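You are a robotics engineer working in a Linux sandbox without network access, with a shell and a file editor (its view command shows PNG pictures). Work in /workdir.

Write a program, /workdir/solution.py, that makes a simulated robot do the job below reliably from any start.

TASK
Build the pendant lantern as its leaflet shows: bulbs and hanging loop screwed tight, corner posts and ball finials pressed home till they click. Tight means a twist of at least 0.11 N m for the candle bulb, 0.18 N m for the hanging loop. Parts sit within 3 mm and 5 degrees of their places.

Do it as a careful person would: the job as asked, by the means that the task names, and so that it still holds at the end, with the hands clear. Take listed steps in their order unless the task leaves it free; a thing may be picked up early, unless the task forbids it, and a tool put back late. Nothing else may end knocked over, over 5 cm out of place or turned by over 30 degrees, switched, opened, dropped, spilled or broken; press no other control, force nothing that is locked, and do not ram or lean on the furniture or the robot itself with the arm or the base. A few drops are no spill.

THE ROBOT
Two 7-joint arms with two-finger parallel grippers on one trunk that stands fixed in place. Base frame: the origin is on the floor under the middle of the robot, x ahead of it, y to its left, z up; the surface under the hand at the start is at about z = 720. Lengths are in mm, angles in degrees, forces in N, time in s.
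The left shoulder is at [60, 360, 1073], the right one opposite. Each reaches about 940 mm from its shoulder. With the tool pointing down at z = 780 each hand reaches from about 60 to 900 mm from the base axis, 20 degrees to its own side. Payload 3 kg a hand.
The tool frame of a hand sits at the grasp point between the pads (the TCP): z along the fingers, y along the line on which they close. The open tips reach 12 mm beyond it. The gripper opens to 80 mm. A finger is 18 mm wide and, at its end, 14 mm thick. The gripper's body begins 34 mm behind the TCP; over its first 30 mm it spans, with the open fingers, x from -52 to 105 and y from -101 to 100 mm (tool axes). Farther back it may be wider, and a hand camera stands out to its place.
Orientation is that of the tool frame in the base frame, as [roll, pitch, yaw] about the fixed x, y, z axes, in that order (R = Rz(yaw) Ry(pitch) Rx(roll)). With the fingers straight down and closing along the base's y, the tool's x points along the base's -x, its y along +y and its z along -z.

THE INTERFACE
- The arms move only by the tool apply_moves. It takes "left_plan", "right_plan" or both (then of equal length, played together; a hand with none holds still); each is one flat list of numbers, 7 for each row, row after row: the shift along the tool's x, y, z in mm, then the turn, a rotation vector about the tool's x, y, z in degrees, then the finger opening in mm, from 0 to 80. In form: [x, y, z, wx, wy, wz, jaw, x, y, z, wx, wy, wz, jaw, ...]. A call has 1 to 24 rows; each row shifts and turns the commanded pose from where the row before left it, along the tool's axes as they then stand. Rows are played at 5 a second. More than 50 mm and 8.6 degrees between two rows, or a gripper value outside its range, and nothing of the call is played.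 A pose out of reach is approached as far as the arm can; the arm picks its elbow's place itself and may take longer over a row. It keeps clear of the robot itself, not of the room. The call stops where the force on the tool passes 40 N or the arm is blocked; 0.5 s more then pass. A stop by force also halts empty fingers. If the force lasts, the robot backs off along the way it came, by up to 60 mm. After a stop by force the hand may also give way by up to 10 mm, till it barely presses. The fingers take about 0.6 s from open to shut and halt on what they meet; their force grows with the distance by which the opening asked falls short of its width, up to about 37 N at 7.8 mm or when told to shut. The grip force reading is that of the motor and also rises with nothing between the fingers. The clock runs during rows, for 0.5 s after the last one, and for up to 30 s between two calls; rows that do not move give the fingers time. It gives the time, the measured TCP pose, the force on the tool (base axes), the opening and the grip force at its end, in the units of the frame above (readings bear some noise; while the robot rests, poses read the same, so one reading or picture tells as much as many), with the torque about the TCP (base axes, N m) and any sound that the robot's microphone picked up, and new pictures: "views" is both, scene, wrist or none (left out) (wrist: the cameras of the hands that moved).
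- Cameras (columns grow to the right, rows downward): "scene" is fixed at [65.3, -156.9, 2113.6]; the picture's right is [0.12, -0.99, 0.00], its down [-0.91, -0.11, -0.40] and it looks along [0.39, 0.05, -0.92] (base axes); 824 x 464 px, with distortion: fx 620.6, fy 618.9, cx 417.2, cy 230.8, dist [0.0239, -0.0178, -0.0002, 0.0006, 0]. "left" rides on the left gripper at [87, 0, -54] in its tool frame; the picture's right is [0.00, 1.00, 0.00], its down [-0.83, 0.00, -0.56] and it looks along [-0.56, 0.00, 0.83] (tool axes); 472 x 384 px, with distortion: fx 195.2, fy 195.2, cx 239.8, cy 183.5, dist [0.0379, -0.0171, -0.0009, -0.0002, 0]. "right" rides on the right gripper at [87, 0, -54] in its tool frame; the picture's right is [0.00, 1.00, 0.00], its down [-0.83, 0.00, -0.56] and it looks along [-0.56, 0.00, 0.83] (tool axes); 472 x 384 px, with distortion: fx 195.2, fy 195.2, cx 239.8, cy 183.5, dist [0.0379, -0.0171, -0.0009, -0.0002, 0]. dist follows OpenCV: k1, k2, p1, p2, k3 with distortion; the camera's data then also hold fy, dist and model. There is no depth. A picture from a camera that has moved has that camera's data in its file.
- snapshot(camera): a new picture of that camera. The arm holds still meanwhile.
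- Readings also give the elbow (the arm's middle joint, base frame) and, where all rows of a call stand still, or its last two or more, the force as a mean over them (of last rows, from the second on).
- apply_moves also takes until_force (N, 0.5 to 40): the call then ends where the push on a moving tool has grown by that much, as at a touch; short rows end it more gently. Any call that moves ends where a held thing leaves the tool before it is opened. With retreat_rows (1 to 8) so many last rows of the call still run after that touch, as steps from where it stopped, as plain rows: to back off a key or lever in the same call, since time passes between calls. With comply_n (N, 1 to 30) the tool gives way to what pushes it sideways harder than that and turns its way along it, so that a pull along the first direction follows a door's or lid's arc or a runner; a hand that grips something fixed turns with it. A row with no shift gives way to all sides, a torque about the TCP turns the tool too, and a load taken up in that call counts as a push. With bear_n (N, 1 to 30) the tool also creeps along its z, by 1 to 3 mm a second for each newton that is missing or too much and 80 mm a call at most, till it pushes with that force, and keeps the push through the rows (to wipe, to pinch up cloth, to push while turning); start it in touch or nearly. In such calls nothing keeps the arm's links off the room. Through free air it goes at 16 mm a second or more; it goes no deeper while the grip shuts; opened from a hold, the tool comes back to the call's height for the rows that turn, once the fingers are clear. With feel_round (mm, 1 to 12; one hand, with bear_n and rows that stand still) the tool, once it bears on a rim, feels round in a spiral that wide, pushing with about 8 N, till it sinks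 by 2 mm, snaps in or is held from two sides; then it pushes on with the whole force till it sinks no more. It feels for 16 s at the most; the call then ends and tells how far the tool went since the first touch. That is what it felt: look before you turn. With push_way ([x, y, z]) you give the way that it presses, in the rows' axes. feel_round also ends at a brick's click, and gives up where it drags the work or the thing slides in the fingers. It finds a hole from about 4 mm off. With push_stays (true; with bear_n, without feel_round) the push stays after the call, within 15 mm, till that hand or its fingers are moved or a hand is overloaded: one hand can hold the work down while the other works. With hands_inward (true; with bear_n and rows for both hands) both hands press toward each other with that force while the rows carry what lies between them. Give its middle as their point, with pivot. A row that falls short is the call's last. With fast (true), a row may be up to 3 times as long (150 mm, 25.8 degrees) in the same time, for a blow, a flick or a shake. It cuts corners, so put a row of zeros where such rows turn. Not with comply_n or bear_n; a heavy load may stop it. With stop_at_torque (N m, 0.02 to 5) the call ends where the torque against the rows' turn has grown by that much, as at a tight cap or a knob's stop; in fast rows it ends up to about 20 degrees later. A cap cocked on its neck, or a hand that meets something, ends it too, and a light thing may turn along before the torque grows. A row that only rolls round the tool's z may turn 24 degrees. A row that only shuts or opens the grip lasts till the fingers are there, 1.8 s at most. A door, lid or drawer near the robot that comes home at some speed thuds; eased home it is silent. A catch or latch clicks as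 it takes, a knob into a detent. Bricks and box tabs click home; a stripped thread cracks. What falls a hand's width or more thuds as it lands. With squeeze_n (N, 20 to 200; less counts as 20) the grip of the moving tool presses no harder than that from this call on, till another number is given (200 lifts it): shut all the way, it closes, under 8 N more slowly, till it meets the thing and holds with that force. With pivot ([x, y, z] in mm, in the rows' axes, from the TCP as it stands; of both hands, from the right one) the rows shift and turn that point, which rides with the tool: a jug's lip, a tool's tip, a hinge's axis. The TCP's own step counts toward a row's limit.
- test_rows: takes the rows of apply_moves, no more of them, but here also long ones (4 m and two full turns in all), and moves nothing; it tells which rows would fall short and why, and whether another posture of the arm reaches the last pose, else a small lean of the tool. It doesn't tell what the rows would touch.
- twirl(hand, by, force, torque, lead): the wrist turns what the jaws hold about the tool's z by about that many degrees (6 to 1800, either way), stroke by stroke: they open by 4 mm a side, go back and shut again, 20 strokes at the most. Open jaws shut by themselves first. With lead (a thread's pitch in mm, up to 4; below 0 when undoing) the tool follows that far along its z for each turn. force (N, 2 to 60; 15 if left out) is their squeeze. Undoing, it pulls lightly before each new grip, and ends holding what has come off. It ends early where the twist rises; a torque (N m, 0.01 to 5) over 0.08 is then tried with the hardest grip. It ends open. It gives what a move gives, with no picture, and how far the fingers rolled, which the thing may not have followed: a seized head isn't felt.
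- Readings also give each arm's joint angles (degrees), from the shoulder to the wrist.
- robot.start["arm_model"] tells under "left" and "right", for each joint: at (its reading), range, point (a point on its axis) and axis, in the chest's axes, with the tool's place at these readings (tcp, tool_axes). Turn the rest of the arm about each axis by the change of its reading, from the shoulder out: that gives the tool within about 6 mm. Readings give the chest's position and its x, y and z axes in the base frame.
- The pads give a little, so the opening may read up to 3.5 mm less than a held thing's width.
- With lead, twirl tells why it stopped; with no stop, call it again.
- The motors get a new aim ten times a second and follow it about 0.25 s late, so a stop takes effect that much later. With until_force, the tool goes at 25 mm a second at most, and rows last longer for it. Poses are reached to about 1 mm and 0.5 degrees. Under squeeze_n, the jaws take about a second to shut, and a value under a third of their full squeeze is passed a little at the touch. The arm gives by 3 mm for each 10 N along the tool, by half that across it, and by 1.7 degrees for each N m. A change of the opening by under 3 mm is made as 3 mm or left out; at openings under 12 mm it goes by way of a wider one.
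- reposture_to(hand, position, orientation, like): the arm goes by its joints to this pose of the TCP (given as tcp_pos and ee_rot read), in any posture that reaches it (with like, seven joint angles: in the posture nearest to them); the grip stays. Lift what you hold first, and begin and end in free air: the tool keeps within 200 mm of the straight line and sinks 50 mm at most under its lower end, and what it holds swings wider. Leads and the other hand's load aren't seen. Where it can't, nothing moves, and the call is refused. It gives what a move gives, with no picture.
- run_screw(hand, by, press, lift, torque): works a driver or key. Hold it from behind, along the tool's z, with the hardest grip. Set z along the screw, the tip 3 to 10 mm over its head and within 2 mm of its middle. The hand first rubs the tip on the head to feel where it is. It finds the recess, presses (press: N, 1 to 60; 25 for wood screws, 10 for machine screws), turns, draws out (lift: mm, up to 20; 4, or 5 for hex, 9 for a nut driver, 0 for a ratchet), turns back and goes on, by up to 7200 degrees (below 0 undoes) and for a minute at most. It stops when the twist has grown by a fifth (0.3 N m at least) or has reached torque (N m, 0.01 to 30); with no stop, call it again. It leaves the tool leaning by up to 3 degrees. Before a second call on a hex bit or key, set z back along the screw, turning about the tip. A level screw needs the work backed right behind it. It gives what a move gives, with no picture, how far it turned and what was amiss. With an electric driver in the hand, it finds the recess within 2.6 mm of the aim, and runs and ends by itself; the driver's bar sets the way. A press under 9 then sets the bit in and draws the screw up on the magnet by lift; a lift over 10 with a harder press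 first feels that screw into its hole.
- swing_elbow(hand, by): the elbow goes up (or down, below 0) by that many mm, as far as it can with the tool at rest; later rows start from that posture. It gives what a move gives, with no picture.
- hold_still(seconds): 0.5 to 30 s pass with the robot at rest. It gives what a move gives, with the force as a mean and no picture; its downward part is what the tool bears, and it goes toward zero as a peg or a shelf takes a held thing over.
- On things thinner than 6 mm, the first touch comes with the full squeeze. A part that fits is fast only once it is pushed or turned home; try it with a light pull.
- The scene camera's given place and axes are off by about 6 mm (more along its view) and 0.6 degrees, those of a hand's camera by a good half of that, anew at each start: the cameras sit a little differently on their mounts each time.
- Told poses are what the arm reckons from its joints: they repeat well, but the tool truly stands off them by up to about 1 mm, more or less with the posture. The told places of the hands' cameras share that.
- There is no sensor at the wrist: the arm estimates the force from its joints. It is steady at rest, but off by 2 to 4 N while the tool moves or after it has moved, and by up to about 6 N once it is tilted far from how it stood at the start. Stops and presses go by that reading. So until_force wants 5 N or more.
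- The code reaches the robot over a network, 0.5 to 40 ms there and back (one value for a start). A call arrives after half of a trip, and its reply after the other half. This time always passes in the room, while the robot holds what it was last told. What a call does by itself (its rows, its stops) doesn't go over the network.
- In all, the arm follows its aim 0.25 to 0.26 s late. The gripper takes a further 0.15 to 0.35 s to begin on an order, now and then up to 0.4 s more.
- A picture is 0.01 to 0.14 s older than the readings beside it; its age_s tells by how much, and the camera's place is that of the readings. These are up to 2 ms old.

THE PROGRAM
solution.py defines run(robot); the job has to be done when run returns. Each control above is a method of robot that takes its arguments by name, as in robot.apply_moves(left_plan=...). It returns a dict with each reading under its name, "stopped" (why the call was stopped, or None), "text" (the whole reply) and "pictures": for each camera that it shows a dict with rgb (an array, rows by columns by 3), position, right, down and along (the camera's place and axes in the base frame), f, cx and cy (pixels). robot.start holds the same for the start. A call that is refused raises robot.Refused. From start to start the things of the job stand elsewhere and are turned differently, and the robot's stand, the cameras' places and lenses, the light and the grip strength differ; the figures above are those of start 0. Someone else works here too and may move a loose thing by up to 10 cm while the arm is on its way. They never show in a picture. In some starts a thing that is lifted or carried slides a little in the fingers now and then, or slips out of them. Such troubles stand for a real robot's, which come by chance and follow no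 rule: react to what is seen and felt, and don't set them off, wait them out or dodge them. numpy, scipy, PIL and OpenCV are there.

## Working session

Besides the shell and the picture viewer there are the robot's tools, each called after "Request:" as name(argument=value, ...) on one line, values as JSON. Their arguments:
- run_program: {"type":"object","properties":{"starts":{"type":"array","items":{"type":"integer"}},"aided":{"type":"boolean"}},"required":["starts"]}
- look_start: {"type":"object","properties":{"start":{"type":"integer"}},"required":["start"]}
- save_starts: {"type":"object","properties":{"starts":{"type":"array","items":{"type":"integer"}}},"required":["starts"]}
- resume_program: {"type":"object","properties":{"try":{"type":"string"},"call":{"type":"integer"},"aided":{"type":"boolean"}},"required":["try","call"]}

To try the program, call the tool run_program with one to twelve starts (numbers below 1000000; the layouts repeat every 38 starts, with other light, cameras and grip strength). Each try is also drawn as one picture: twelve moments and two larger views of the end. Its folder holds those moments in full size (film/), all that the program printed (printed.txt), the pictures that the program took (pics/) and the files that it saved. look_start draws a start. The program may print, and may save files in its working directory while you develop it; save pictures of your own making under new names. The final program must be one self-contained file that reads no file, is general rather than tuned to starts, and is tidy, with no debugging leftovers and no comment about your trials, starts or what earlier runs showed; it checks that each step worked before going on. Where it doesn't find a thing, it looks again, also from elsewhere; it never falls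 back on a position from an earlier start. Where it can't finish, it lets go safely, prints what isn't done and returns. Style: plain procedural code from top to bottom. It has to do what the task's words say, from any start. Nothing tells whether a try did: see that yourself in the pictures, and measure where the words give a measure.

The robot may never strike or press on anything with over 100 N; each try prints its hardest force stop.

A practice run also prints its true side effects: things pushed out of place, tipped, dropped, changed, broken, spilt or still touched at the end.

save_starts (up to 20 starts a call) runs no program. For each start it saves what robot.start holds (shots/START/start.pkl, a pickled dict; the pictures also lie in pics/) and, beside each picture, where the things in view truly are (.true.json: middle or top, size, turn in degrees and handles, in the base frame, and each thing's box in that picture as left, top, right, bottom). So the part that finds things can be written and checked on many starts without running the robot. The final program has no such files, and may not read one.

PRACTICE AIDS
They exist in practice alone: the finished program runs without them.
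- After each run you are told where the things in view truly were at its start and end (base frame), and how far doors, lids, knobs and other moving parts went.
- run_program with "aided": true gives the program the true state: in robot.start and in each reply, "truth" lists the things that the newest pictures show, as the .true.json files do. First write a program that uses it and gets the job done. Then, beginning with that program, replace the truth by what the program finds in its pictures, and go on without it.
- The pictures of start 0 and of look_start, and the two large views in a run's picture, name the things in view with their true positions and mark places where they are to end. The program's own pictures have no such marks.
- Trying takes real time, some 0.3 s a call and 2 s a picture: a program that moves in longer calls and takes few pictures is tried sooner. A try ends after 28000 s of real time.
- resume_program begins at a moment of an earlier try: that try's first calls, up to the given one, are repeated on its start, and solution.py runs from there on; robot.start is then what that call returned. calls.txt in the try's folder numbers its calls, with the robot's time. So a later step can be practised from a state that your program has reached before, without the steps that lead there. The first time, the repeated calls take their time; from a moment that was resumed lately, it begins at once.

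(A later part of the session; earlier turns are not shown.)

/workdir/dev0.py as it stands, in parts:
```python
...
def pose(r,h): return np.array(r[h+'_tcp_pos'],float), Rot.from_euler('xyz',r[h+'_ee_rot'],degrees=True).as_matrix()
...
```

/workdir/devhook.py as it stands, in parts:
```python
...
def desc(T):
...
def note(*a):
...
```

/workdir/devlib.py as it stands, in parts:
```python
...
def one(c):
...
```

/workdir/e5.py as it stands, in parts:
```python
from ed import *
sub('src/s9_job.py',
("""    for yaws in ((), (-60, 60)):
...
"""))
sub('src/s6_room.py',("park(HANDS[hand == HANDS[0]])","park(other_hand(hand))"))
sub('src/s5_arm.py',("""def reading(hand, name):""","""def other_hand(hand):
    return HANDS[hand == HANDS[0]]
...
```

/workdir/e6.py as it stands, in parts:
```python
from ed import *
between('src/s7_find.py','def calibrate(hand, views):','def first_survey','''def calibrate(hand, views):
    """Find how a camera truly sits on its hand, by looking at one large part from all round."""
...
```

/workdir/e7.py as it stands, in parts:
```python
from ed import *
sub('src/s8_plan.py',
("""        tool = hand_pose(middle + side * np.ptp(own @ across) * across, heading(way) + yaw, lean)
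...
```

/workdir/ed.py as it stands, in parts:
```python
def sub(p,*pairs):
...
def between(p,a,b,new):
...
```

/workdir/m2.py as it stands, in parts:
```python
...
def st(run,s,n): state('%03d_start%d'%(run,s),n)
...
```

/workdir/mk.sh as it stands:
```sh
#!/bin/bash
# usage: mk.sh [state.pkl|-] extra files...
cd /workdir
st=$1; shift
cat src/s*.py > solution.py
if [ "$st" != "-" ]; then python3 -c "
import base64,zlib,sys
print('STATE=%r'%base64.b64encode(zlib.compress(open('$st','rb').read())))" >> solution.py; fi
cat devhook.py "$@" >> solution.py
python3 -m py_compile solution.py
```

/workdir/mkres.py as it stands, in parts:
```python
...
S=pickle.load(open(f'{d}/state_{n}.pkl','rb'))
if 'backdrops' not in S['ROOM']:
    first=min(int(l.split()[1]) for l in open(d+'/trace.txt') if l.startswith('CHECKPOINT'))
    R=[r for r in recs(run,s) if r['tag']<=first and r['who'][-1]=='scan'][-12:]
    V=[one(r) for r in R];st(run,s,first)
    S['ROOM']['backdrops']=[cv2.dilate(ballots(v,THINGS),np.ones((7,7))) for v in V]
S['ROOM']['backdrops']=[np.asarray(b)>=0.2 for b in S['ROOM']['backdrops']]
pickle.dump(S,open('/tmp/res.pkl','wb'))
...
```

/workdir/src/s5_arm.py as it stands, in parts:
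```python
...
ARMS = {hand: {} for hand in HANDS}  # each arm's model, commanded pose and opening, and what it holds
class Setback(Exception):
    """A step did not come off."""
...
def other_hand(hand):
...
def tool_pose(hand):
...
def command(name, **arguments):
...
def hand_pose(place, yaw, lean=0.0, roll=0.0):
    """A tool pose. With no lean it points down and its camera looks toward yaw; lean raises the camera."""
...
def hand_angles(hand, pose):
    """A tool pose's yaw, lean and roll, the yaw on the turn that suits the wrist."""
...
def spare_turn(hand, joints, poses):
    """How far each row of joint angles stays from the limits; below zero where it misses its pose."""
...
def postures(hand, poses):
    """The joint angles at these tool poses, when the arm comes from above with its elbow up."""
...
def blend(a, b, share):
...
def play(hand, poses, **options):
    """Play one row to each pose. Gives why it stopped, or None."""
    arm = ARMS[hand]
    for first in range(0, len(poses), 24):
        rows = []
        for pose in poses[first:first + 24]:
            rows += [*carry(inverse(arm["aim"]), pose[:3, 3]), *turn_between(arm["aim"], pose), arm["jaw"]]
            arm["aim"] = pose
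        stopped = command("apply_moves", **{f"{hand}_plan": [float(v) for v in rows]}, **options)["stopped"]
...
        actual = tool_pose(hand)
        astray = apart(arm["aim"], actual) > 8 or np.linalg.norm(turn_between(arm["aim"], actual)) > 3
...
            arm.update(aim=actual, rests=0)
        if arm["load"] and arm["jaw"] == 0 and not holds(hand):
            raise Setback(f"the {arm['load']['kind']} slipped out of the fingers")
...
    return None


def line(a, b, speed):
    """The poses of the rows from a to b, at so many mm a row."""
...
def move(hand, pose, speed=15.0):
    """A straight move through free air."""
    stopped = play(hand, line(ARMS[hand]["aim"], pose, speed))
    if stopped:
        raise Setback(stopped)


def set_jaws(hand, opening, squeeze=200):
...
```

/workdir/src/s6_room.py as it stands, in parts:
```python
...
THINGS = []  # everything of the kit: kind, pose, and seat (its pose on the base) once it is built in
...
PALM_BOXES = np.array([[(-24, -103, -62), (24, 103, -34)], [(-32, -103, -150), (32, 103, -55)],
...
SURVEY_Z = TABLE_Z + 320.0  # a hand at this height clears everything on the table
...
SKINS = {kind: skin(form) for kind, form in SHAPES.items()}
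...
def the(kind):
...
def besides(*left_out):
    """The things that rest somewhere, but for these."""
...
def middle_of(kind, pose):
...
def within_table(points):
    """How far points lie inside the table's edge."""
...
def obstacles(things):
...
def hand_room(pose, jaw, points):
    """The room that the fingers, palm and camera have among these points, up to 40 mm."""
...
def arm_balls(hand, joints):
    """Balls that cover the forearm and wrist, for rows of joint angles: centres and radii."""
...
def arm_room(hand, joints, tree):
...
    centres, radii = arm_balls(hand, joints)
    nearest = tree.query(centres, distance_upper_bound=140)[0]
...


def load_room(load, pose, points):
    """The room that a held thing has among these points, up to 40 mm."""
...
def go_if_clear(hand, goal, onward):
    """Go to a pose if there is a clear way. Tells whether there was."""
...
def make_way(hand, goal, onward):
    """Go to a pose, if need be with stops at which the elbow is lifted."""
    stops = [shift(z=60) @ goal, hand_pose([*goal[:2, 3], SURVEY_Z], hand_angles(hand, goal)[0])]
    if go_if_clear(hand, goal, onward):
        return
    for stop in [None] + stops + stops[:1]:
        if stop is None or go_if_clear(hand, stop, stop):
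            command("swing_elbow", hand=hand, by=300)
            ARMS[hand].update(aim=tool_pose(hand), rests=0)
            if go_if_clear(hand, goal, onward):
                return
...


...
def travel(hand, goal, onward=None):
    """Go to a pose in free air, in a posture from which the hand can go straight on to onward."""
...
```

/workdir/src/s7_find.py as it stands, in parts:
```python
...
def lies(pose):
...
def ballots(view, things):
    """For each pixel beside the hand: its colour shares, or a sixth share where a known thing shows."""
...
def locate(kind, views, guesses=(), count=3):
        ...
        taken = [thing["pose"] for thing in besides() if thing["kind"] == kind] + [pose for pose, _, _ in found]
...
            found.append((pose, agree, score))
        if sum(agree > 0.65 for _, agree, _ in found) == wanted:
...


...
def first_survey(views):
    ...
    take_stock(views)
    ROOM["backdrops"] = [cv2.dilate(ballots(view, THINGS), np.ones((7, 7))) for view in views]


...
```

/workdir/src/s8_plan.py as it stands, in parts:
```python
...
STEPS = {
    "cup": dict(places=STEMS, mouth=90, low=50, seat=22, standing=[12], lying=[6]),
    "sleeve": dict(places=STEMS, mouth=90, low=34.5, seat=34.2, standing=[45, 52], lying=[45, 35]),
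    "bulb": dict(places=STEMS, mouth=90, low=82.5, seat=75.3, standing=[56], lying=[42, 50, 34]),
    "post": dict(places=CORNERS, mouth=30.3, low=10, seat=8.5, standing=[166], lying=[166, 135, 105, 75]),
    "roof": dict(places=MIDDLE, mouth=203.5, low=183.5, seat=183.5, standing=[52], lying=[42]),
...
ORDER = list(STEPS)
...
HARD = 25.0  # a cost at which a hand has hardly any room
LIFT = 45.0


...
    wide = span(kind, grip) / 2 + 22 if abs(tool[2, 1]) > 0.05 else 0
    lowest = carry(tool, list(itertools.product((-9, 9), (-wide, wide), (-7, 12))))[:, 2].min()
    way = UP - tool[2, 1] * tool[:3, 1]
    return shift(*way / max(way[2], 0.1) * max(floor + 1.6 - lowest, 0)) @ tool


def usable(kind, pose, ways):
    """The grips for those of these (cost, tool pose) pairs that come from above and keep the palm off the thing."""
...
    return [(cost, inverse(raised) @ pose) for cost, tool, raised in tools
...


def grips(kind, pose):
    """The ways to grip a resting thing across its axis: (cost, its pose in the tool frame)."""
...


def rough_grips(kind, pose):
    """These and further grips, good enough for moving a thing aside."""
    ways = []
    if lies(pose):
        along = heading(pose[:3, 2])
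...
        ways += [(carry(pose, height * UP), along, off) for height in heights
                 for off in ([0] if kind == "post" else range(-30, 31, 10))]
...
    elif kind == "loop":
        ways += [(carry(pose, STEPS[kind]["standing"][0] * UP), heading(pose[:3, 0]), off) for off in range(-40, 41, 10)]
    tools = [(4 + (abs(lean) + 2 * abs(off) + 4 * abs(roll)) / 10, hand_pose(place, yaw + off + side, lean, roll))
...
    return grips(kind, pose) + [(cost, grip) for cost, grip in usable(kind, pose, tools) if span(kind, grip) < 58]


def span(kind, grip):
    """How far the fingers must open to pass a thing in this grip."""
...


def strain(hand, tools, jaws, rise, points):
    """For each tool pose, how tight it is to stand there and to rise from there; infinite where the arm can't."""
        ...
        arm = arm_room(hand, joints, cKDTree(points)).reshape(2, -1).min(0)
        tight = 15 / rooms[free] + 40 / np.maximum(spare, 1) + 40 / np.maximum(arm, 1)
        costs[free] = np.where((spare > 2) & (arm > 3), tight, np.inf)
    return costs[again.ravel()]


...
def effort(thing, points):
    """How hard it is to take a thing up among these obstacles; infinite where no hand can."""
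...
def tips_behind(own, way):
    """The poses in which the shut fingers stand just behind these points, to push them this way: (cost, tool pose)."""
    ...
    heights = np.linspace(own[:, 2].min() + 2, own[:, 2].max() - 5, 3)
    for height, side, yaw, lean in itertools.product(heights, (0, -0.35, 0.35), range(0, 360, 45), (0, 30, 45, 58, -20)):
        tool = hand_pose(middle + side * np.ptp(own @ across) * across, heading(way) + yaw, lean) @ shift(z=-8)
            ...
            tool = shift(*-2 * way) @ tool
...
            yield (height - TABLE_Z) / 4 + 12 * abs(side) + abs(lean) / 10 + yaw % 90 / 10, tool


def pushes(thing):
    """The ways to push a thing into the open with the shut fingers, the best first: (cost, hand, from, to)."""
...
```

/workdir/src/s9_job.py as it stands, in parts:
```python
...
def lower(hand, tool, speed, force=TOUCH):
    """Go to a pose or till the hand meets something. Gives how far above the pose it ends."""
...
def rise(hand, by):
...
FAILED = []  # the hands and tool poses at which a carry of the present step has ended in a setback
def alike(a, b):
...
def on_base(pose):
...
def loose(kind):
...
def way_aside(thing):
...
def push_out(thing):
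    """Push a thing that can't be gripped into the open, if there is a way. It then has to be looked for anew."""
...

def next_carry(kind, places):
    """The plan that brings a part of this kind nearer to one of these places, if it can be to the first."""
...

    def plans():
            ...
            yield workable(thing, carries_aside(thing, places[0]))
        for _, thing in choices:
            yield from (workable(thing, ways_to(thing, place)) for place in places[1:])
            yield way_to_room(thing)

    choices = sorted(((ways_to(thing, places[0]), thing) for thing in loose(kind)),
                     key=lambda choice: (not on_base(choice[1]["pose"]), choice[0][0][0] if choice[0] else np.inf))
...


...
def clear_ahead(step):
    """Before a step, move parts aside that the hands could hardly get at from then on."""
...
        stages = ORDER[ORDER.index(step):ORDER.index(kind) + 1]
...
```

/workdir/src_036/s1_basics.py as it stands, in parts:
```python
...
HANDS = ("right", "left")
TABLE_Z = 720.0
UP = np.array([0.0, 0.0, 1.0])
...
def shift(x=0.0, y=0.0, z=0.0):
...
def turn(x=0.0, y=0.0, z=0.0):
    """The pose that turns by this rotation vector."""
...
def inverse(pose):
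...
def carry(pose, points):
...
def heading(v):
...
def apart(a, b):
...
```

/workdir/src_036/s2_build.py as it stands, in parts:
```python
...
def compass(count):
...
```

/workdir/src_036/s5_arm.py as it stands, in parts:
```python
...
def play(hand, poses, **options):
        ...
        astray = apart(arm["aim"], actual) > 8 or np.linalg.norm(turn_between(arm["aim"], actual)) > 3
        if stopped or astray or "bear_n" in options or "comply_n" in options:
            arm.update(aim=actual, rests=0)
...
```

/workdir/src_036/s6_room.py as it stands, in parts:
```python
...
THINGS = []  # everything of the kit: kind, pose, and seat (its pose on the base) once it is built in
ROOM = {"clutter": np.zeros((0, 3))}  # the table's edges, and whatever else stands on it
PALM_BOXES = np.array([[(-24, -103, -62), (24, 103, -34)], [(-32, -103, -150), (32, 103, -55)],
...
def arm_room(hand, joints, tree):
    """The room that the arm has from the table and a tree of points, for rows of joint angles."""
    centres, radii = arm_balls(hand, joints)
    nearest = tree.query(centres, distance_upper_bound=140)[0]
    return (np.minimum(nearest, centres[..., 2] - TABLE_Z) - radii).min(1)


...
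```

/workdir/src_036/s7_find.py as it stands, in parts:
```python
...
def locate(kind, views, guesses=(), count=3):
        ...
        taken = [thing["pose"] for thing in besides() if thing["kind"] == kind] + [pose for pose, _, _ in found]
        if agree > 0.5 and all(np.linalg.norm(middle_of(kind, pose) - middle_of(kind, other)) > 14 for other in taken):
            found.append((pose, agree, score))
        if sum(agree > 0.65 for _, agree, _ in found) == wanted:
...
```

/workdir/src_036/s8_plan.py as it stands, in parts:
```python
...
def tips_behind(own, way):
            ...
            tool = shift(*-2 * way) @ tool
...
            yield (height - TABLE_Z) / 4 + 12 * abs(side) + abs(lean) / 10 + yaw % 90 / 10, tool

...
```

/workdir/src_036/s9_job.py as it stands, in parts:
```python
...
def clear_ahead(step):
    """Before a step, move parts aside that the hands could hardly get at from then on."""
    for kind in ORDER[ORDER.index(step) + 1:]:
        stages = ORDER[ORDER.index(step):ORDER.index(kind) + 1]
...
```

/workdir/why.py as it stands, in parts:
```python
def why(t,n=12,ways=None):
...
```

```bash
cd /workdir; cp -r src src_036; cat > e8.py <<'EOF'
from ed import *
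between('src/s8_plan.py','def tool_for(','def grips(','''def tool_for(kind, pose, grip, floor=TABLE_Z):
    """The tool pose for a grip on a resting thing, raised as far as the finger tips need to clear the floor."""
    tool = pose @ inverse(grip)
    wide = span(kind, grip) / 2 + 22 if abs(tool[2, 1]) > 0.05 else 0
    lowest = carry(tool, list(itertools.product((-9, 9), (-wide, wide), (-7, 12))))[:, 2].min()
    way = UP - tool[2, 1] * tool[:3, 1]
    return shift(*way / max(way[2], 0.1) * max(floor + 1.6 - lowest, 0)) @ tool


def usable(kind, pose, ways):
    """The grips for those of these (cost, tool pose) pairs that come from above and keep the palm off the thing."""
    own = carry(pose, SKINS[kind])
    floors = [TABLE_Z] + ([own[:, 2].min() + 1] if own[:, 2].min() > TABLE_Z + 4 else [])
    tools = [(cost, tool, tool_for(kind, pose, inverse(tool) @ pose, floor))
             for cost, tool in ways for floor in floors if tool[2, 2] < -0.4]
    return [(cost, inverse(raised) @ pose) for cost, tool, raised in tools
            if apart(tool, raised) * -tool[2, 2] < 9.5 and hand_room(raised, 80, own) > 1]


''')
between('src/s8_plan.py','def rough_grips(','def strain(','''def rough_grips(kind, pose):
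    """These and further grips, good enough for moving a thing aside."""
    ways = []
    if lies(pose):
        along = heading(pose[:3, 2])
        heights = range(15, 166, 15) if kind == "post" else STEPS[kind]["lying"] + {"sleeve": [15]}.get(kind, [])
        ways += [(carry(pose, height * UP), along, off) for height in heights
                 for off in ([0] if kind == "post" else range(-30, 31, 10))]
        endwise = carry(pose, 7 * UP) + 16.5 * UP if kind == "loop" else middle_of(kind, pose)  # the loop by its nut's faces
        ways += [(endwise, along + 90, off) for off in range(-20, 21, 10)]
        ways += [(endwise + side * turn(z=along)[:3, 1], along + 90, 0) for side in (-4, 4)]
    elif kind == "loop":
        ways += [(carry(pose, STEPS[kind]["standing"][0] * UP), heading(pose[:3, 0]), off) for off in range(-40, 41, 10)]
    tools = [(4 + (abs(lean) + 2 * abs(off) + 4 * abs(roll)) / 10, hand_pose(place, yaw + off + side, lean, roll))
             for place, yaw, off in ways for side in (0, 180) for roll in (0, -14, 14, -26, 26)
             for lean in (-25, -15, 0, 8, 15, 25, 30, 35, 40, 45, 55)]
    return grips(kind, pose) + [(cost, grip) for cost, grip in usable(kind, pose, tools) if span(kind, grip) < 58]


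def span(kind, grip):
    """How far the fingers must open to pass a thing in this grip."""
    x, y, z = carry(grip, SKINS[kind]).T
    return 2 * np.abs(y[(np.maximum(np.hypot(x, z), np.abs(x) + z) < 25) & (z < 13)]).max(initial=5)


''')
sub('src/s8_plan.py',
("""        if np.linalg.norm(own - carry(tool, 8 * UP), axis=1).min() < 20:
""","""        near = own[np.linalg.norm(own - carry(tool, 8 * UP), axis=1) < 30]
        if all(hand_room(shift(*12 * way + 3 * UP + off * across) @ tool, 0, near) <= 0 for off in (-5, 5)):
"""))
sub('src/s7_find.py',
("""        if agree > 0.5 and all(np.linalg.norm(middle_of(kind, pose) - middle_of(kind, other)) > 14 for other in taken):
""","""        middle = middle_of(kind, pose)
        if agree > 0.5 and within_table(middle) > -10 and all(np.linalg.norm(middle - middle_of(kind, at)) > 14 for at in taken):
"""))
sub('src/s6_room.py',
("""ROOM = {"clutter": np.zeros((0, 3))}  # the table's edges, and whatever else stands on it""",
 """ROOM = {"edges": np.zeros((1, 3)), "clutter": np.zeros((0, 3))}  # the table's edges, and whatever else stands on it"""),
('''    """The room that the arm has from the table and a tree of points, for rows of joint angles."""
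    centres, radii = arm_balls(hand, joints)
    nearest = tree.query(centres, distance_upper_bound=140)[0]
    return (np.minimum(nearest, centres[..., 2] - TABLE_Z) - radii).min(1)
''','''    """The room that the arm has from the table, the other arm's foot and a tree of points, for rows of joint angles."""
    centres, radii = arm_balls(hand, joints)
    nearest = tree.query(centres, distance_upper_bound=140)[0]
    foot = np.linalg.norm(centres[..., :2] - ARMS[other_hand(hand)]["points"][0, :2], axis=-1) - 110
    return (np.min([nearest, foot, centres[..., 2] - TABLE_Z], axis=0) - radii).min(1)
'''))
sub('src/s5_arm.py',
("""        actual = tool_pose(hand)
""","""        if stopped and "left the tool" in stopped:
            command("hold_still", seconds=1.0)
        actual = tool_pose(hand)
"""),
("""        if stopped or astray or "bear_n" in options or "comply_n" in options:""","""        if stopped or astray:"""),
("""        if stopped:
            return stopped
""","""        if stopped or astray and first + 24 < len(poses):
            return stopped or f"the {hand} hand fell short"
"""))
sub('src/s9_job.py',("for kind in ORDER[ORDER.index(step) + 1:]:","for kind in ORDER[ORDER.index(step):]:"))
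EOF
python3 e8.py; cat > f36.py <<'EOF'
exec(open('m2.py').read());exec(open('why.py').read())
st(36,47,602)
t=[p for p in loose('post') if lies(p['pose'])][0]
why(t,6)
t0=time.time();p=way_aside(t);print(p and (p[1],p[3][:3,3]),time.time()-t0)
st(36,41,384)
t=the('loop');why(t,6)
t0=time.time();p=way_aside(t);print(p and (p[1],hand_angles(p[1],t['pose']@inverse(p[2])),span('loop',p[2]),p[3][:3,3]),time.time()-t0)
st(35,19,889)
t=loose('finial')[0];why(t,3)
print([(c,h,a[:3,3],hand_angles(h,a),b[:3,3]) for c,h,a,b in itertools.islice(pushes(t),3)])
EOF
python3 f36.py; cat tplan.py
```

```text
705 grips
left room 2.4 spare 3 arm 55 jaw 18 [796. 124. 746.] [23.  8. -0.] []
left room 2.2 spare 22 arm 38 jaw 18 [796. 124. 744.] [23. -0. -0.] []
left room 2.2 spare 22 arm 38 jaw 18 [796. 124. 744.] [-157.   -0.    0.] []
left room 3.1 spare 3 arm 40 jaw 20 [905. 172. 743.] [-157.   25.   14.] []
left room 1.3 spare 33 arm 32 jaw 18 [796. 124. 746.] [-157.    8.    0.] []
left room 0.7 spare 29 arm 38 jaw 18 [782. 118. 744.] [23. -0. -0.] ['base']
('left', array([580.  , 252.75, 726.  ])) 8.108574390411377
570 grips
right room 22.9 spare 3 arm 13 jaw 28 [ 911. -145.  750.] [198.  35.   0.] []
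right room 25.1 spare 1 arm 19 jaw 26 [ 915. -144.  750.] [208.  40.   0.] []
right room 20.4 spare 9 arm 1 jaw 35 [ 911. -145.  750.] [198.  40.   0.] []
right room 21.8 spare 4 arm -0 jaw 28 [ 915. -144.  750.] [198.  40.   0.] []
right room 28.3 spare -1 arm 117 jaw 41 [ 915. -145.  735.] [108. -14.   0.] []
right room 31.0 spare -1 arm 118 jaw 39 [ 915. -145.  734.] [108.   1.   0.] []
('right', array([198.44,  35.  ,   0.  ]), np.float64(22.493309127004146), array([ 536.68, -370.  ,  734.8 ])) 7.9813456535339355
292 grips
left room 0.0 spare 37 arm 2 jaw 34 [ 489. -230.  737.] [-186.   35.    0.] ['base', 'post']
right room -1.0 spare 19 arm 22 jaw 24 [ 489. -230.  737.] [144.  34.   0.] ['base', 'post', 'bulb', 'sleeve', 'cup']
right room -1.0 spare 23 arm 4 jaw 24 [ 489. -230.  736.] [-36. -24.  -0.] ['base', 'post', 'bulb', 'sleeve']
[]
# offline dry run of the plans: tplan.py RUN START...
exec(open('/workdir/m2.py').read())
import sys,re
def lam(g): return round(hand_angles('left',inverse(g))[1])
def transfer(thing,hand,grip,end):
    k=thing['kind'];pick=thing['pose']@inverse(grip)
    c=strain(hand,[pick],[span(k,grip)+6],LIFT,obstacles(besides(thing)))[0]
    if on_base(end): out.append('%s %s%d:%.0f'%(k[:2],hand[0],lam(grip),c))
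    else: out.append('ASIDE %s %s>%s %s%s:%.0f'%(k,thing['pose'][:2,3].round().astype(int),end[:2,3].round().astype(int),hand[0],hand_angles(hand,pick).round().astype(int),c))
    thing['pose']=end;return True
def push_out(thing):
    t1=time.time();p=list(itertools.islice(pushes(thing),3))
    if p:
        c,h,a,b=p[0];out.append('PUSH %s %s %.0f %s %s %s %s n%d t%.0f'%(thing['kind'],middle_of(thing['kind'],thing['pose']).round(),c,h,a[:3,3].round(),hand_angles(h,a).round(),(b-a)[:2,3].round(),len(p),time.time()-t1))
        thing['pose']=b@inverse(a)@thing['pose'];raise Pushed()
    out.append('NOPUSH %s %s'%(thing['kind'],thing['pose'][:2,3].round()))
class Pushed(Exception): pass
class Found(Exception): pass
def travel(hand,goal,onward=None): raise Found(hand[0]+'%d'%round(hand_angles(hand,goal)[1]))
run_=int(sys.argv[1])
for n in map(int,sys.argv[2:]):
    first=int(re.search(r'CHECKPOINT (\d+) surveyed',open('/workdir/runs/%03d_start%d/trace.txt'%(run_,n)).read())[1])
    st(run_,n,first);t0=time.time()
    out=['start %d base %s'%(n,the('base')['pose'][:2,3].round())];cleared=None
    try:
      while to_do():
        k=to_do()[0]
        try:
            if cleared!=k: clear_ahead(k);cleared=k
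            places=open_places(k);t,h=bring(k,places)
        except Pushed: continue
        pl=min(places,key=lambda p:apart(the('base')['pose']@shift(*p),t['pose']))
        if k=='finial':
            try: press_on_top(t)
            except Found as e: out[-1]+='p'+str(e)
        if k in THREADS:
            h,a,b=widest_sweep(t,carry(t['pose'],STEPS[k]['standing'][0]*UP),THREADS[k]['sweep']);out[-1]+='s%s%d'%(h[0],b-a)
        t['seat']=shift(*pl,STEPS[k]['seat']);t['pose']=the('base')['pose']@t['seat']
    except Setback as e: out.append('FAIL %s %s'%(e,[x['pose'][:2,3].round() for x in loose(k)]))
    print('|'.join(out),'t%.0f'%(time.time()-t0),flush=True)
```

```bash
cd /workdir; cat > e9.py <<'EOF'
from ed import *
between('src/s8_plan.py','def pushes(thing):',None,'''def pushes(own, points, ways, worth):
    """The pushes that slide these points one of these ways, the best first: (cost, hand, from, to).

    worth gives the cost of how things stand after a shift.
    """
    tree, middle, found = cKDTree(points), own.mean(0), []
    for way in ways:
        step, rooms = shift(*PUSH * way), [tree.query(own + share * PUSH * way)[0].min() for share in (0, 0.2, 0.5, 1)]
        if min(rooms) < min(rooms[0] - 1, 5) or within_table(carry(step, middle)) < min(within_table(middle) - 1, 60):
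            continue
        later = worth(step)
        tips = list(tips_behind(own[own[:, 2] < own[:, 2].min() + 28], way)) if later < np.inf else []
        starts, ends = [tool for _, tool in tips], [step @ tool for _, tool in tips]
        for hand in HANDS if tips else ():
            costs = (strain(hand, starts, [0] * len(tips), LIFT, np.vstack([points, own]))
                     + strain(hand, ends, [0] * len(tips), LIFT, points) + [later + cost for cost, _ in tips])
            found += [(cost, hand, start, end) for cost, start, end in zip(costs, starts, ends) if cost < np.inf]
    return (push for push in sorted(found, key=lambda push: push[0])
            if all(hand_room(tool, 0, points) > 1 for tool in line(*push[2:], 8.0)))


def pushes_of(thing):
    """The pushes that slide a thing toward the open."""
    own, points = carry(thing["pose"], SKINS[thing["kind"]]), obstacles(besides(thing))
    tree = cKDTree(points)

    def worth(step):
        room = tree.query(carry(step, own))[0].min()
        return min(effort({**thing, "pose": step @ thing["pose"]}, points), 60 - min(room, 20))

    return pushes(own, points, compass(16), worth)


def pushes_of_lantern(thing):
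    """The pushes that slide the lantern square away, so that a thing beside it can be gripped."""
    base = the("base")
    built = [base] + [other for other in THINGS if other["seat"] is not None]
    own, rest = np.vstack([carry(one["pose"], SKINS[one["kind"]]) for one in built]), obstacles(besides(thing, *built))

    def worth(step):
        near_home = apart(step @ base["pose"], ROOM["home"]) < PUSH + 5
        return effort(thing, np.vstack([rest, carry(step, own)])) if near_home else np.inf

    return pushes(own, obstacles(besides(*built)), compass(4) @ base["pose"][:3, :3].T, worth)
''')
sub('src/s8_plan.py',("LIFT = 45.0\n","LIFT, PUSH = 45.0, 38.0\n"))
sub('src/s7_find.py',("""    ROOM["backdrops"] = [cv2.dilate(ballots(view, THINGS), np.ones((7, 7))) for view in views]
""","""    ROOM.update(home=the("base")["pose"], backdrops=[cv2.dilate(ballots(view, THINGS), np.ones((7, 7))) for view in views])
"""))
between('src/s9_job.py','def push_out(thing):','def next_carry(','''def push_out(thing, choices=pushes_of, force=10.0):
    """Free a thing that can't be gripped by a push of the shut fingers, if there is one. All then has to be looked for anew."""
    for _, hand, start, end in choices(thing):
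        if not any(hand == was and alike(start, pose) for was, pose in FAILED):
            note('PUSH', thing["kind"], hand, desc(thing["pose"]), start[:3, 3], hand_angles(hand, start), end[:3, 3])
            FAILED.append((hand, start))
            ARMS[hand]["jaw"] = 14.0
            travel(hand, shift(z=LIFT) @ start, start)
            set_jaws(hand, 0)
            if lower(hand, start, 4.0) < 4:
                lower(hand, end, 2.0, force)
                move(hand, blend(ARMS[hand]["aim"], start, 0.15), 2.0)
            rise(hand, LIFT)
            raise Setback(f"it took a push to get at a {thing['kind']}")


''')
sub('src/s9_job.py',("""        for _, thing in choices:
            push_out(thing)
""","""        for _, thing in choices:
            push_out(thing)
            if not on_base(thing["pose"]):
                push_out(thing, pushes_of_lantern, 25.0)
"""))
EOF
python3 e9.py; sed -i "s/^S\['ROOM'\]\['backdrops'\]=\[np.asarray/S['ROOM'].setdefault('home',[t for t in S['THINGS'] if t['kind']=='base'][0]['pose']);&/" mkres.py; cat > f36.py <<'EOF'
exec(open('m2.py').read());exec(open('why.py').read())
for r,n in((35,889),(32,838)):
    st(r,19,n);ROOM['home']=the('base')['pose']
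    t=loose('finial')[0];t0=time.time()
    print(on_base(t['pose']),[(round(c),h,a[:3,3],hand_angles(h,a),b[:3,3]) for c,h,a,b in itertools.islice(pushes_of_lantern(t),3)],time.time()-t0)
t0=time.time();print([(round(c),h,a[:3,3],hand_angles(h,a),b[:3,3]) for c,h,a,b in itertools.islice(pushes_of(t),3)],time.time()-t0)
EOF
python3 f36.py
```

```text
False [(32, 'right', array([ 465.44, -136.61,  738.35]), array([  8.41, -20.  ,   0.  ]), array([ 503.04, -131.05,  738.35]))] 40.6573748588562
False [(23, 'right', array([ 466.16, -135.14,  738.35]), array([  8.56, -20.  ,   0.  ]), array([ 503.74, -129.48,  738.35]))] 42.08033037185669
[(45, 'left', array([ 447.21, -185.34,  736.04]), array([ 22.5, -20. ,   0. ]), array([ 461.75, -220.45,  736.04])), (45, 'left', array([ 447.21, -185.34,  741.66]), array([ 22.5, -20. ,   0. ]), array([ 461.75, -220.45,  741.66])), (52, 'left', array([ 472.47, -246.32,  736.04]), array([ 22.5, -20. ,   0. ]), array([ 457.93, -211.21,  736.04]))] 23.205297708511353
```

```bash
cd /workdir; sed -n '888,890p' runs/035_start19/calls.txt | cut -c1-100; python3 - <<'EOF'
import re
s=open('/workdir/mkres.py').read()
s=s.replace("if 'backdrops' not in S['ROOM']:\n","if 'backdrops' not in S['ROOM']:\n    run=int(os.environ.get('ORIG',run));d='/workdir/runs/%03d_start%d'%(run,s)\n")
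open('/workdir/mkres.py','w').write(s)
EOF
ORIG=32 python3 mkres.py 35 19 889; ls -la solution.py
```

```text
888 1828.2 s apply_moves
889 1828.2 s snapshot
890 1859.3 s apply_moves
-rw-r--r-- 1 agent agent 349740 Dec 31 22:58 solution.py
```

Request:
resume_program(try="035_start19", call=889, aided=true)

```text
start 19: the program ran to its end; ended at 2576 s after 268 calls; force stops 1, the hardest at 45 N; side effects: none; picture: runs/037_start19/film.png
truly, at the start (base frame, mm): lantern base middle [565.0, -121.0, 765.0], turned 99.0 degrees; drip cup middle [390.0, -399.0, 726.0], turned -144.0 degrees; candle sleeve middle [735.0, -189.0, 747.0], turned 19.0 degrees; drip cup middle [726.0, -405.0, 726.0], turned -70.0 degrees; candle sleeve middle [474.0, -532.0, 747.0], turned -60.0 degrees; drip cup middle [432.0, 30.0, 726.0], turned -7.0 degrees; candle sleeve middle [437.0, -332.0, 747.0], turned -139.0 degrees; lantern roof middle [590.0, 141.0, 756.0], turned -86.0 degrees; crown collar middle [364.0, -293.0, 726.0], turned 157.0 degrees; candle bulb middle [694.0, -259.0, 736.0], turned 81.0 degrees; candle bulb middle [385.0, -462.0, 735.0], turned -84.0 degrees; candle bulb middle [526.0, -304.0, 736.0], turned 93.0 degrees; corner post middle [532.0, 283.0, 825.0], turned -89.0 degrees; ball finial middle [719.0, 42.0, 729.0], turned 8.0 degrees; corner post middle [588.0, 284.0, 825.0], turned -89.0 degrees; ball finial middle [388.0, -178.0, 729.0], turned -89.0 degrees
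truly, at the end (base frame, mm): lantern base middle [564.0, -122.0, 765.0], turned 99.0 degrees; drip cup middle [527.0, -127.0, 748.0], turned -153.0 degrees; candle sleeve middle [586.0, -151.0, 781.0], turned 9.0 degrees; drip cup middle [576.0, -88.0, 748.0], turned -76.0 degrees; candle sleeve middle [576.0, -88.0, 781.0], turned -66.0 degrees; drip cup middle [587.0, -151.0, 748.0], turned 2.0 degrees; candle sleeve middle [528.0, -128.0, 781.0], turned -129.0 degrees; lantern roof middle [564.0, -123.0, 939.0], turned -81.0 degrees; crown collar middle [364.0, -293.0, 726.0], turned 157.0 degrees; candle bulb middle [587.0, -151.0, 837.0], turned -28.0 degrees; candle bulb middle [527.0, -128.0, 837.0], turned -38.0 degrees; candle bulb middle [577.0, -87.0, 837.0], turned 139.0 degrees; corner post middle [647.0, -183.0, 826.0], turned -81.0 degrees; ball finial middle [625.0, -39.0, 928.0], turned 73.0 degrees; corner post middle [480.0, -61.0, 826.0], turned -81.0 degrees; ball finial middle [487.0, -227.0, 729.0], turned 54.0 degrees
Setback: there is no clear way for the right hand.
Setback: no finial is within reach.
Setback: there is no clear way for the right hand.
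Setback: no finial is within reach.
Setback: stopped in row 3 (right hand): the force on the tool passed its limit at 45 N (the readings are from after the stop); the commanded pose is now the measured one.
Setback: no finial is within reach.
Setback: there is no clear way for the right hand.
Not built in: finial, collar, loop.
```

```bash
cd /workdir; awk '/^PUSH/{p=1} p{print} /^SETBACK/{p=0}' runs/037_start19/trace.txt | sed 's/  */ /g; s/\[ /[/g; s/ \]/]/g; s/ F \[[^]]*\] w [0-9. ]*/ /; s/.build., .build_in., .bring., .next_carry., //' | cut -c1-260 | sed -n '1,11p;23,36p'; cat > f36.py <<'EOF'
exec(open('m2.py').read())
st(35,19,889)
pts=obstacles(besides());tree=cKDTree(pts)
T=hand_pose([465.44,-136.61,738.35],8.41,-20)
q=postures('right',[T,shift(z=45)@T]);print(q,arm_room('right',q,tree),hand_room(T,0,pts),hand_room(shift(z=45)@T,14,pts))
EOF
python3 f36.py
```

```text
PUSH finial right [477.6 -222. 727.8] tilt 86.0 dir -36 yaw 54.5 [465.4 -136.6 738.4] [8.4 -20. 0.] [503. -131. 738.4]
#890 t1862 l 19 [379.8 560.2 1079.1] [29.9 0.1 -0.1] q [-30 -31 -2 148 -1 63 -1] 
#891 t1878 r swing_elbow {'by': 300} [379.5 -559.2 1079.2] [-30.2 -0.1 0.1] q [-22 -31 -9 148 -5 63 3] {'right hand out of reach, approached as far as the arm can': 'row 1'}
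#892 t1901 r 21 [462.6 -136.3 843.9] [8.6 -20.7 -0.2] q [0 13 20 146 -82 8 90] 
#893 t1902 r swing_elbow {'by': 300} [462.6 -136.3 843.8] [8.6 -20.7 -0.2] q [0 13 20 146 -82 8 91] {'right hand out of reach, approached as far as the arm can': 'row 1'}
#894 t1916 r 13 [469.4 -137.3 1039.2] [8.2 0.9 0.3] q [9 -12 19 136 5 56 16] 
#895 t1917 r swing_elbow {'by': 300} [469.4 -137.3 1039.2] [8.2 0.8 0.3] q [9 -12 19 136 5 56 16] {'right hand out of reach, approached as far as the arm can': 'row 1'}
SETBACK there is no clear way for the right hand ['push_out', 'travel', 'make_way']
PUSH finial right [498.9 -237.3 727.9] tilt 85.9 dir 143 yaw -126.6 [466.1 -137. 738.4] [8.7 -20. 0.] [503.6 -131.3 738.4]
#978 t2087 l 19 [380.1 560.5 1079.8] [29.8 -0.2 -0.1] q [-22 -31 -10 148 -6 63 2] 
#979 t2101 r swing_elbow {'by': 300} [381. -559.5 1080.9] [-29.9 -0.2 -0.1] q [-32 -31 0 148 0 63 -2] {'right hand out of reach, approached as far as the arm can': 'row 1'}
#1152 t2519 r swing_elbow {'by': 300} [380.2 -559.7 1080.1] [-29.7 0. -0.1] q [-27 -31 -4 148 -2 63 0] {'right hand out of reach, approached as far as the arm can': 'row 1', 'stops so far': '1, the hardest at 45 N'}
#1153 t2552 r 14 [468.1 -137.3 1040.2] [8.7 0.1 -0.1] q [1 -13 26 137 7 56 14] {'stops so far': '1, the hardest at 45 N'}
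#1154 t2553 r swing_elbow {'by': 300} [468. -137.6 1040.2] [8.6 0.1 -0.1] q [1 -13 26 137 7 56 14] {'right hand out of reach, approached as far as the arm can': 'row 1', 'stops so far': '1, the hardest at 45 N'}
SETBACK there is no clear way for the right hand ['push_out', 'travel', 'make_way']
[[ 50.23  34.82 -17.56 148.42  -1.26 -19.66  30.08]
 [ 56.97  26.52 -26.98 151.58 -12.71 -14.1   38.79]] [24.13 12.96] 2.668293030239378 7.511206377661585
```

```bash
cd /workdir; grep -B7 -m1 "passed its limit" runs/037_start19/trace.txt | sed 's/  */ /g; s/\[ /[/g; s/ \]/]/g; s/{.right hand out of reach, approached as far as the arm can.//' | cut -c1-230; python3 - <<'EOF'
exec(open('/workdir/m2.py').read())
st(35,19,889)
print(ARMS['right']['range'].T)
EOF
```

```text
CHECKPOINT 1062 scanned
CHECKPOINT 1062 surveyed
CHECKPOINT 1062 finial
PUSH finial right [476.2 -221.7 727.9] tilt 85.8 dir -34 yaw 56.3 [465.9 -136.6 738.4] [8.7 -20. 0.] [503.5 -130.8 738.4]
#1063 t2306 l 19 [380. 559.6 1079.8] [29.7 0.1 -0.] F [0.7 -1.2 -0.7] w 79.9 0.1 q [-15 -32 -16 147 -9 64 6] 
#1064 t2320 r swing_elbow {'by': 300} [381.1 -559.5 1079.3] [-30. 0.1 -0.1] F [-0.6 -0.1 -1.] w 79.9 0.0 q [-26 -31 -5 148 -3 63 1] : 'row 1'}
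#1065 t2344 r 24 [466.2 -135.9 893.6] [8.8 -20.3 -0.2] F [0.5 -0.3 1.2] w 14.4 0.1 q [-9 3 32 152 -49 9 62] 
#1066 t2345 r 3 [467. -136.5 860.1] [8.8 -20.6 -0.1] F [-1.8 -0.5 3.] w 14.4 0.0 q [-5 11 26 148 -73 9 82] stopped in row 3 (right hand): the force on the tool passed its limit at 45 N (the readings are from after the stop); the c
[[-164.  -99. -164.    6. -164.  -33. -209.]
 [ 164.   99.  164.  174.  164.  179.  119.]]
```

```bash
cd /workdir; cat runs/03[236]_*/trace.txt | grep -o ' q \[[^]]*\]' | tr -d '[]q' | awk '{b=int(($6+100)/4)*4-100; if(b<16)c[b]++} END{for(k in c)printf "%s:%s ",k,c[k]; print NR}'; cat > e10.py <<'EOF'
from ed import *
sub('src/s6_room.py',
("""    stops = [shift(z=60) @ goal, hand_pose([*goal[:2, 3], SURVEY_Z], hand_angles(hand, goal)[0])]
    if go_if_clear(hand, goal, onward):
        return
""","""    if go_if_clear(hand, goal, onward):
        return
    points = obstacles(besides())
    stops = [stop for stop in (shift(z=60) @ goal, hand_pose([*goal[:2, 3], SURVEY_Z], hand_angles(hand, goal)[0]))
             if min(hand_room(stop, 80, points), load_room(ARMS[hand]["load"], stop, points)) > 7]
"""))
sub('src/s8_plan.py',
("range(0, 360, 45), (0, 30, 45, 58, -20)):","np.arange(0, 360, 22.5), (0, 30, 45, 58, -20)):"),
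("+ yaw % 90 / 10, tool","+ min(yaw % 90, -yaw % 90) / 10, tool"))
EOF
python3 e10.py; cat > f36.py <<'EOF'
exec(open('m2.py').read());exec(open('why.py').read())
st(35,19,889);base=the('base');t=loose('finial')[0]
built=[base]+[o for o in THINGS if o['seat'] is not None]
own=np.vstack([carry(o['pose'],SKINS[o['kind']]) for o in built]);rest=obstacles(besides(t,*built));pts=obstacles(besides());tree=cKDTree(pts)
for way in compass(4)@base['pose'][:3,:3].T:
    e=effort(t,np.vstack([rest,own+38*way]));print('way',round(heading(way)),e)
    if e==np.inf: continue
    tips=[x for _,x in tips_behind(own[own[:,2]<own[:,2].min()+28],way)];rows=[]
    for h in HANDS:
        q=postures(h,tips);sp=spare_turn(h,q,np.array(tips));ar=arm_room(h,q,tree)
        for T,s,a,qq in zip(tips,sp,ar,q):
            r=min(hand_room(shift(z=u)@T,0,pts) for u in (0,15,30,45));rows.append((min(r-1,s-2,a-3),h,r,s,a,T,qq))
    rows.sort(key=lambda r:-r[0]);print(len(tips))
    for m,h,r,s,a,T,qq in rows[:5]: print(h,'room %.1f spare %.0f arm %.0f'%(r,s,a),T[:3,3].round(),hand_angles(h,T).round(),qq[5].round())
EOF
python3 f36.py
```

```text
-12:19 -4:56 -8:12 -16:6 -20:5 -28:6 -24:30 -32:1 0:143 4:157 8:145 12:269 25205
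way 98 5.228299448156662
245
right room 0.6 spare 39 arm 53 [ 640. -218.  748.] [-59.  58.   0.] 73.0
right room 0.3 spare 30 arm 53 [ 642. -218.  748.] [-37.  58.   0.] 95.0
right room -0.5 spare 26 arm 41 [ 517. -236.  748.] [-104.   58.    0.] 6.0
right room -1.0 spare 14 arm 7 [ 518. -239.  738.] [ 31. -20.   0.] -19.0
right room -1.0 spare 21 arm 14 [ 518. -236.  738.] [ 53. -20.   0.] -12.0
way -172 inf
way -82 inf
way 8 14.096068528281304
237
right room 2.7 spare 13 arm 24 [ 465. -137.  738.] [  8. -20.   0.] -20.0
right room 0.7 spare 20 arm 53 [449. -76. 748.] [166.  58.   0.] -10.0
left room 0.7 spare 8 arm 10 [449. -76. 748.] [-194.   58.    0.] -25.0
right room 0.4 spare 37 arm 53 [448. -74. 748.] [143.  58.   0.] 28.0
right room -0.9 spare 54 arm 53 [448. -73. 748.] [121.  58.   0.] 54.0
```

```bash
cd /workdir; cat > e11.py <<'EOF'
from ed import *
sub('src/s8_plan.py',
("""        tips = list(tips_behind(own[own[:, 2] < own[:, 2].min() + 28], way)) if later < np.inf else []
        starts, ends = [tool for _, tool in tips], [step @ tool for _, tool in tips]
        for hand in HANDS if tips else ():
            costs = (strain(hand, starts, [0] * len(tips), LIFT, np.vstack([points, own]))
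                     + strain(hand, ends, [0] * len(tips), LIFT, points) + [later + cost for cost, _ in tips])
""","""        tips = tips_behind(own[own[:, 2] < own[:, 2].min() + 28], way) if later < np.inf else []
        strokes = [(later + cost, shift(*-run_up * way) @ tool, step @ tool) for cost, tool in tips for run_up in (0, 20)]
        for hand in HANDS if strokes else ():
            costs, starts, ends = zip(*strokes)
            costs = (strain(hand, starts, [0] * len(starts), LIFT, np.vstack([points, own]))
                     + strain(hand, ends, [0] * len(ends), 0, np.vstack([points, carry(step, own)])) + costs)
"""),
("""        tight = 15 / rooms[free] + 40 / np.maximum(spare, 1) + 40 / np.maximum(arm, 1)
""","""        bent_back = np.maximum(5 - joints[:, 5], 0).reshape(2, -1).max(0)  # the wrist may swing round on its way there
        tight = 15 / rooms[free] + 40 / np.maximum(spare, 1) + 40 / np.maximum(arm, 1) + bent_back / 3
"""))
sub('src/s9_job.py',("move(hand, blend(ARMS[hand][\"aim\"], start, 0.15), 2.0)","lower(hand, start, 4.0, 15.0)"))
EOF
python3 e11.py; cat > f36.py <<'EOF'
exec(open('m2.py').read());exec(open('why.py').read())
st(35,19,889);ROOM['home']=the('base')['pose']
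t=loose('finial')[0]
for f in (pushes_of_lantern,pushes_of):
    t0=time.time()
    print([(round(c),h,a[:3,3].round(),hand_angles(h,a).round(),b[:3,3].round()) for c,h,a,b in itertools.islice(f(t),4)],time.time()-t0)
EOF
python3 f36.py
```

```text
[(30, 'right', array([ 640., -235.,  748.]), array([-82.,  58.,   0.]), array([ 631., -178.,  748.])), (32, 'right', array([ 525., -251.,  748.]), array([-59.,  58.,   0.]), array([ 516., -194.,  748.])), (32, 'right', array([ 646., -237.,  749.]), array([-14.,  45.,   0.]), array([ 637., -180.,  749.])), (33, 'left', array([ 518., -256.,  749.]), array([-149.,   45.,    0.]), array([ 509., -199.,  749.]))] 87.64827036857605
[(46, 'right', array([ 523., -254.,  747.]), array([-45.,  58.,   0.]), array([ 469., -232.,  747.])), (48, 'right', array([ 504., -246.,  747.]), array([-45.,  58.,   0.]), array([ 469., -232.,  747.]))] 50.902018308639526
```

```bash
cd /workdir && ls && wc -l src/*.py && cat mk.sh && python3 lint.py | grep -v "unused local"
```

```text
__pycache__
carries.py
dev0.py
devhook.py
devlib.py
devshapes.py
e1.py
e10.py
e11.py
e2.py
e3.py
e4.py
e5.py
e6.py
e7.py
e8.py
e9.py
ed.py
ev.sh
exp.py
exp13.py
eyes13.pkl
f30.py
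f31.py
f32.py
f33.py
f34.py
f35.py
f36.py
lint.py
loops.py
m1.py
m2.py
mk.sh
mkres.py
mont.py
o1.txt
o2.txt
pics
probe.py
runs
sb.sh
seg.sh
sheet.py
shots
show.py
skip.py
slips.py
solution.py
src
src_029
src_030
src_032b
src_036
start0
stats.py
t.py
tdet.py
tplan.py
tr.sh
v
why.py
x1.py
    69 src/s1_basics.py
   114 src/s2_build.py
    71 src/s3_parts.py
   221 src/s4_vision.py
   204 src/s5_arm.py
   231 src/s6_room.py
   357 src/s7_find.py
   259 src/s8_plan.py
   541 src/s9_job.py
  2067 total
#!/bin/bash
# usage: mk.sh [state.pkl|-] extra files...
cd /workdir
st=$1; shift
cat src/s*.py > solution.py
if [ "$st" != "-" ]; then python3 -c "
import base64,zlib,sys
print('STATE=%r'%base64.b64encode(zlib.compress(open('$st','rb').read())))" >> solution.py; fi
cat devhook.py "$@" >> solution.py
python3 -m py_compile solution.py
unused {'time', 'skin', 'core'}
```

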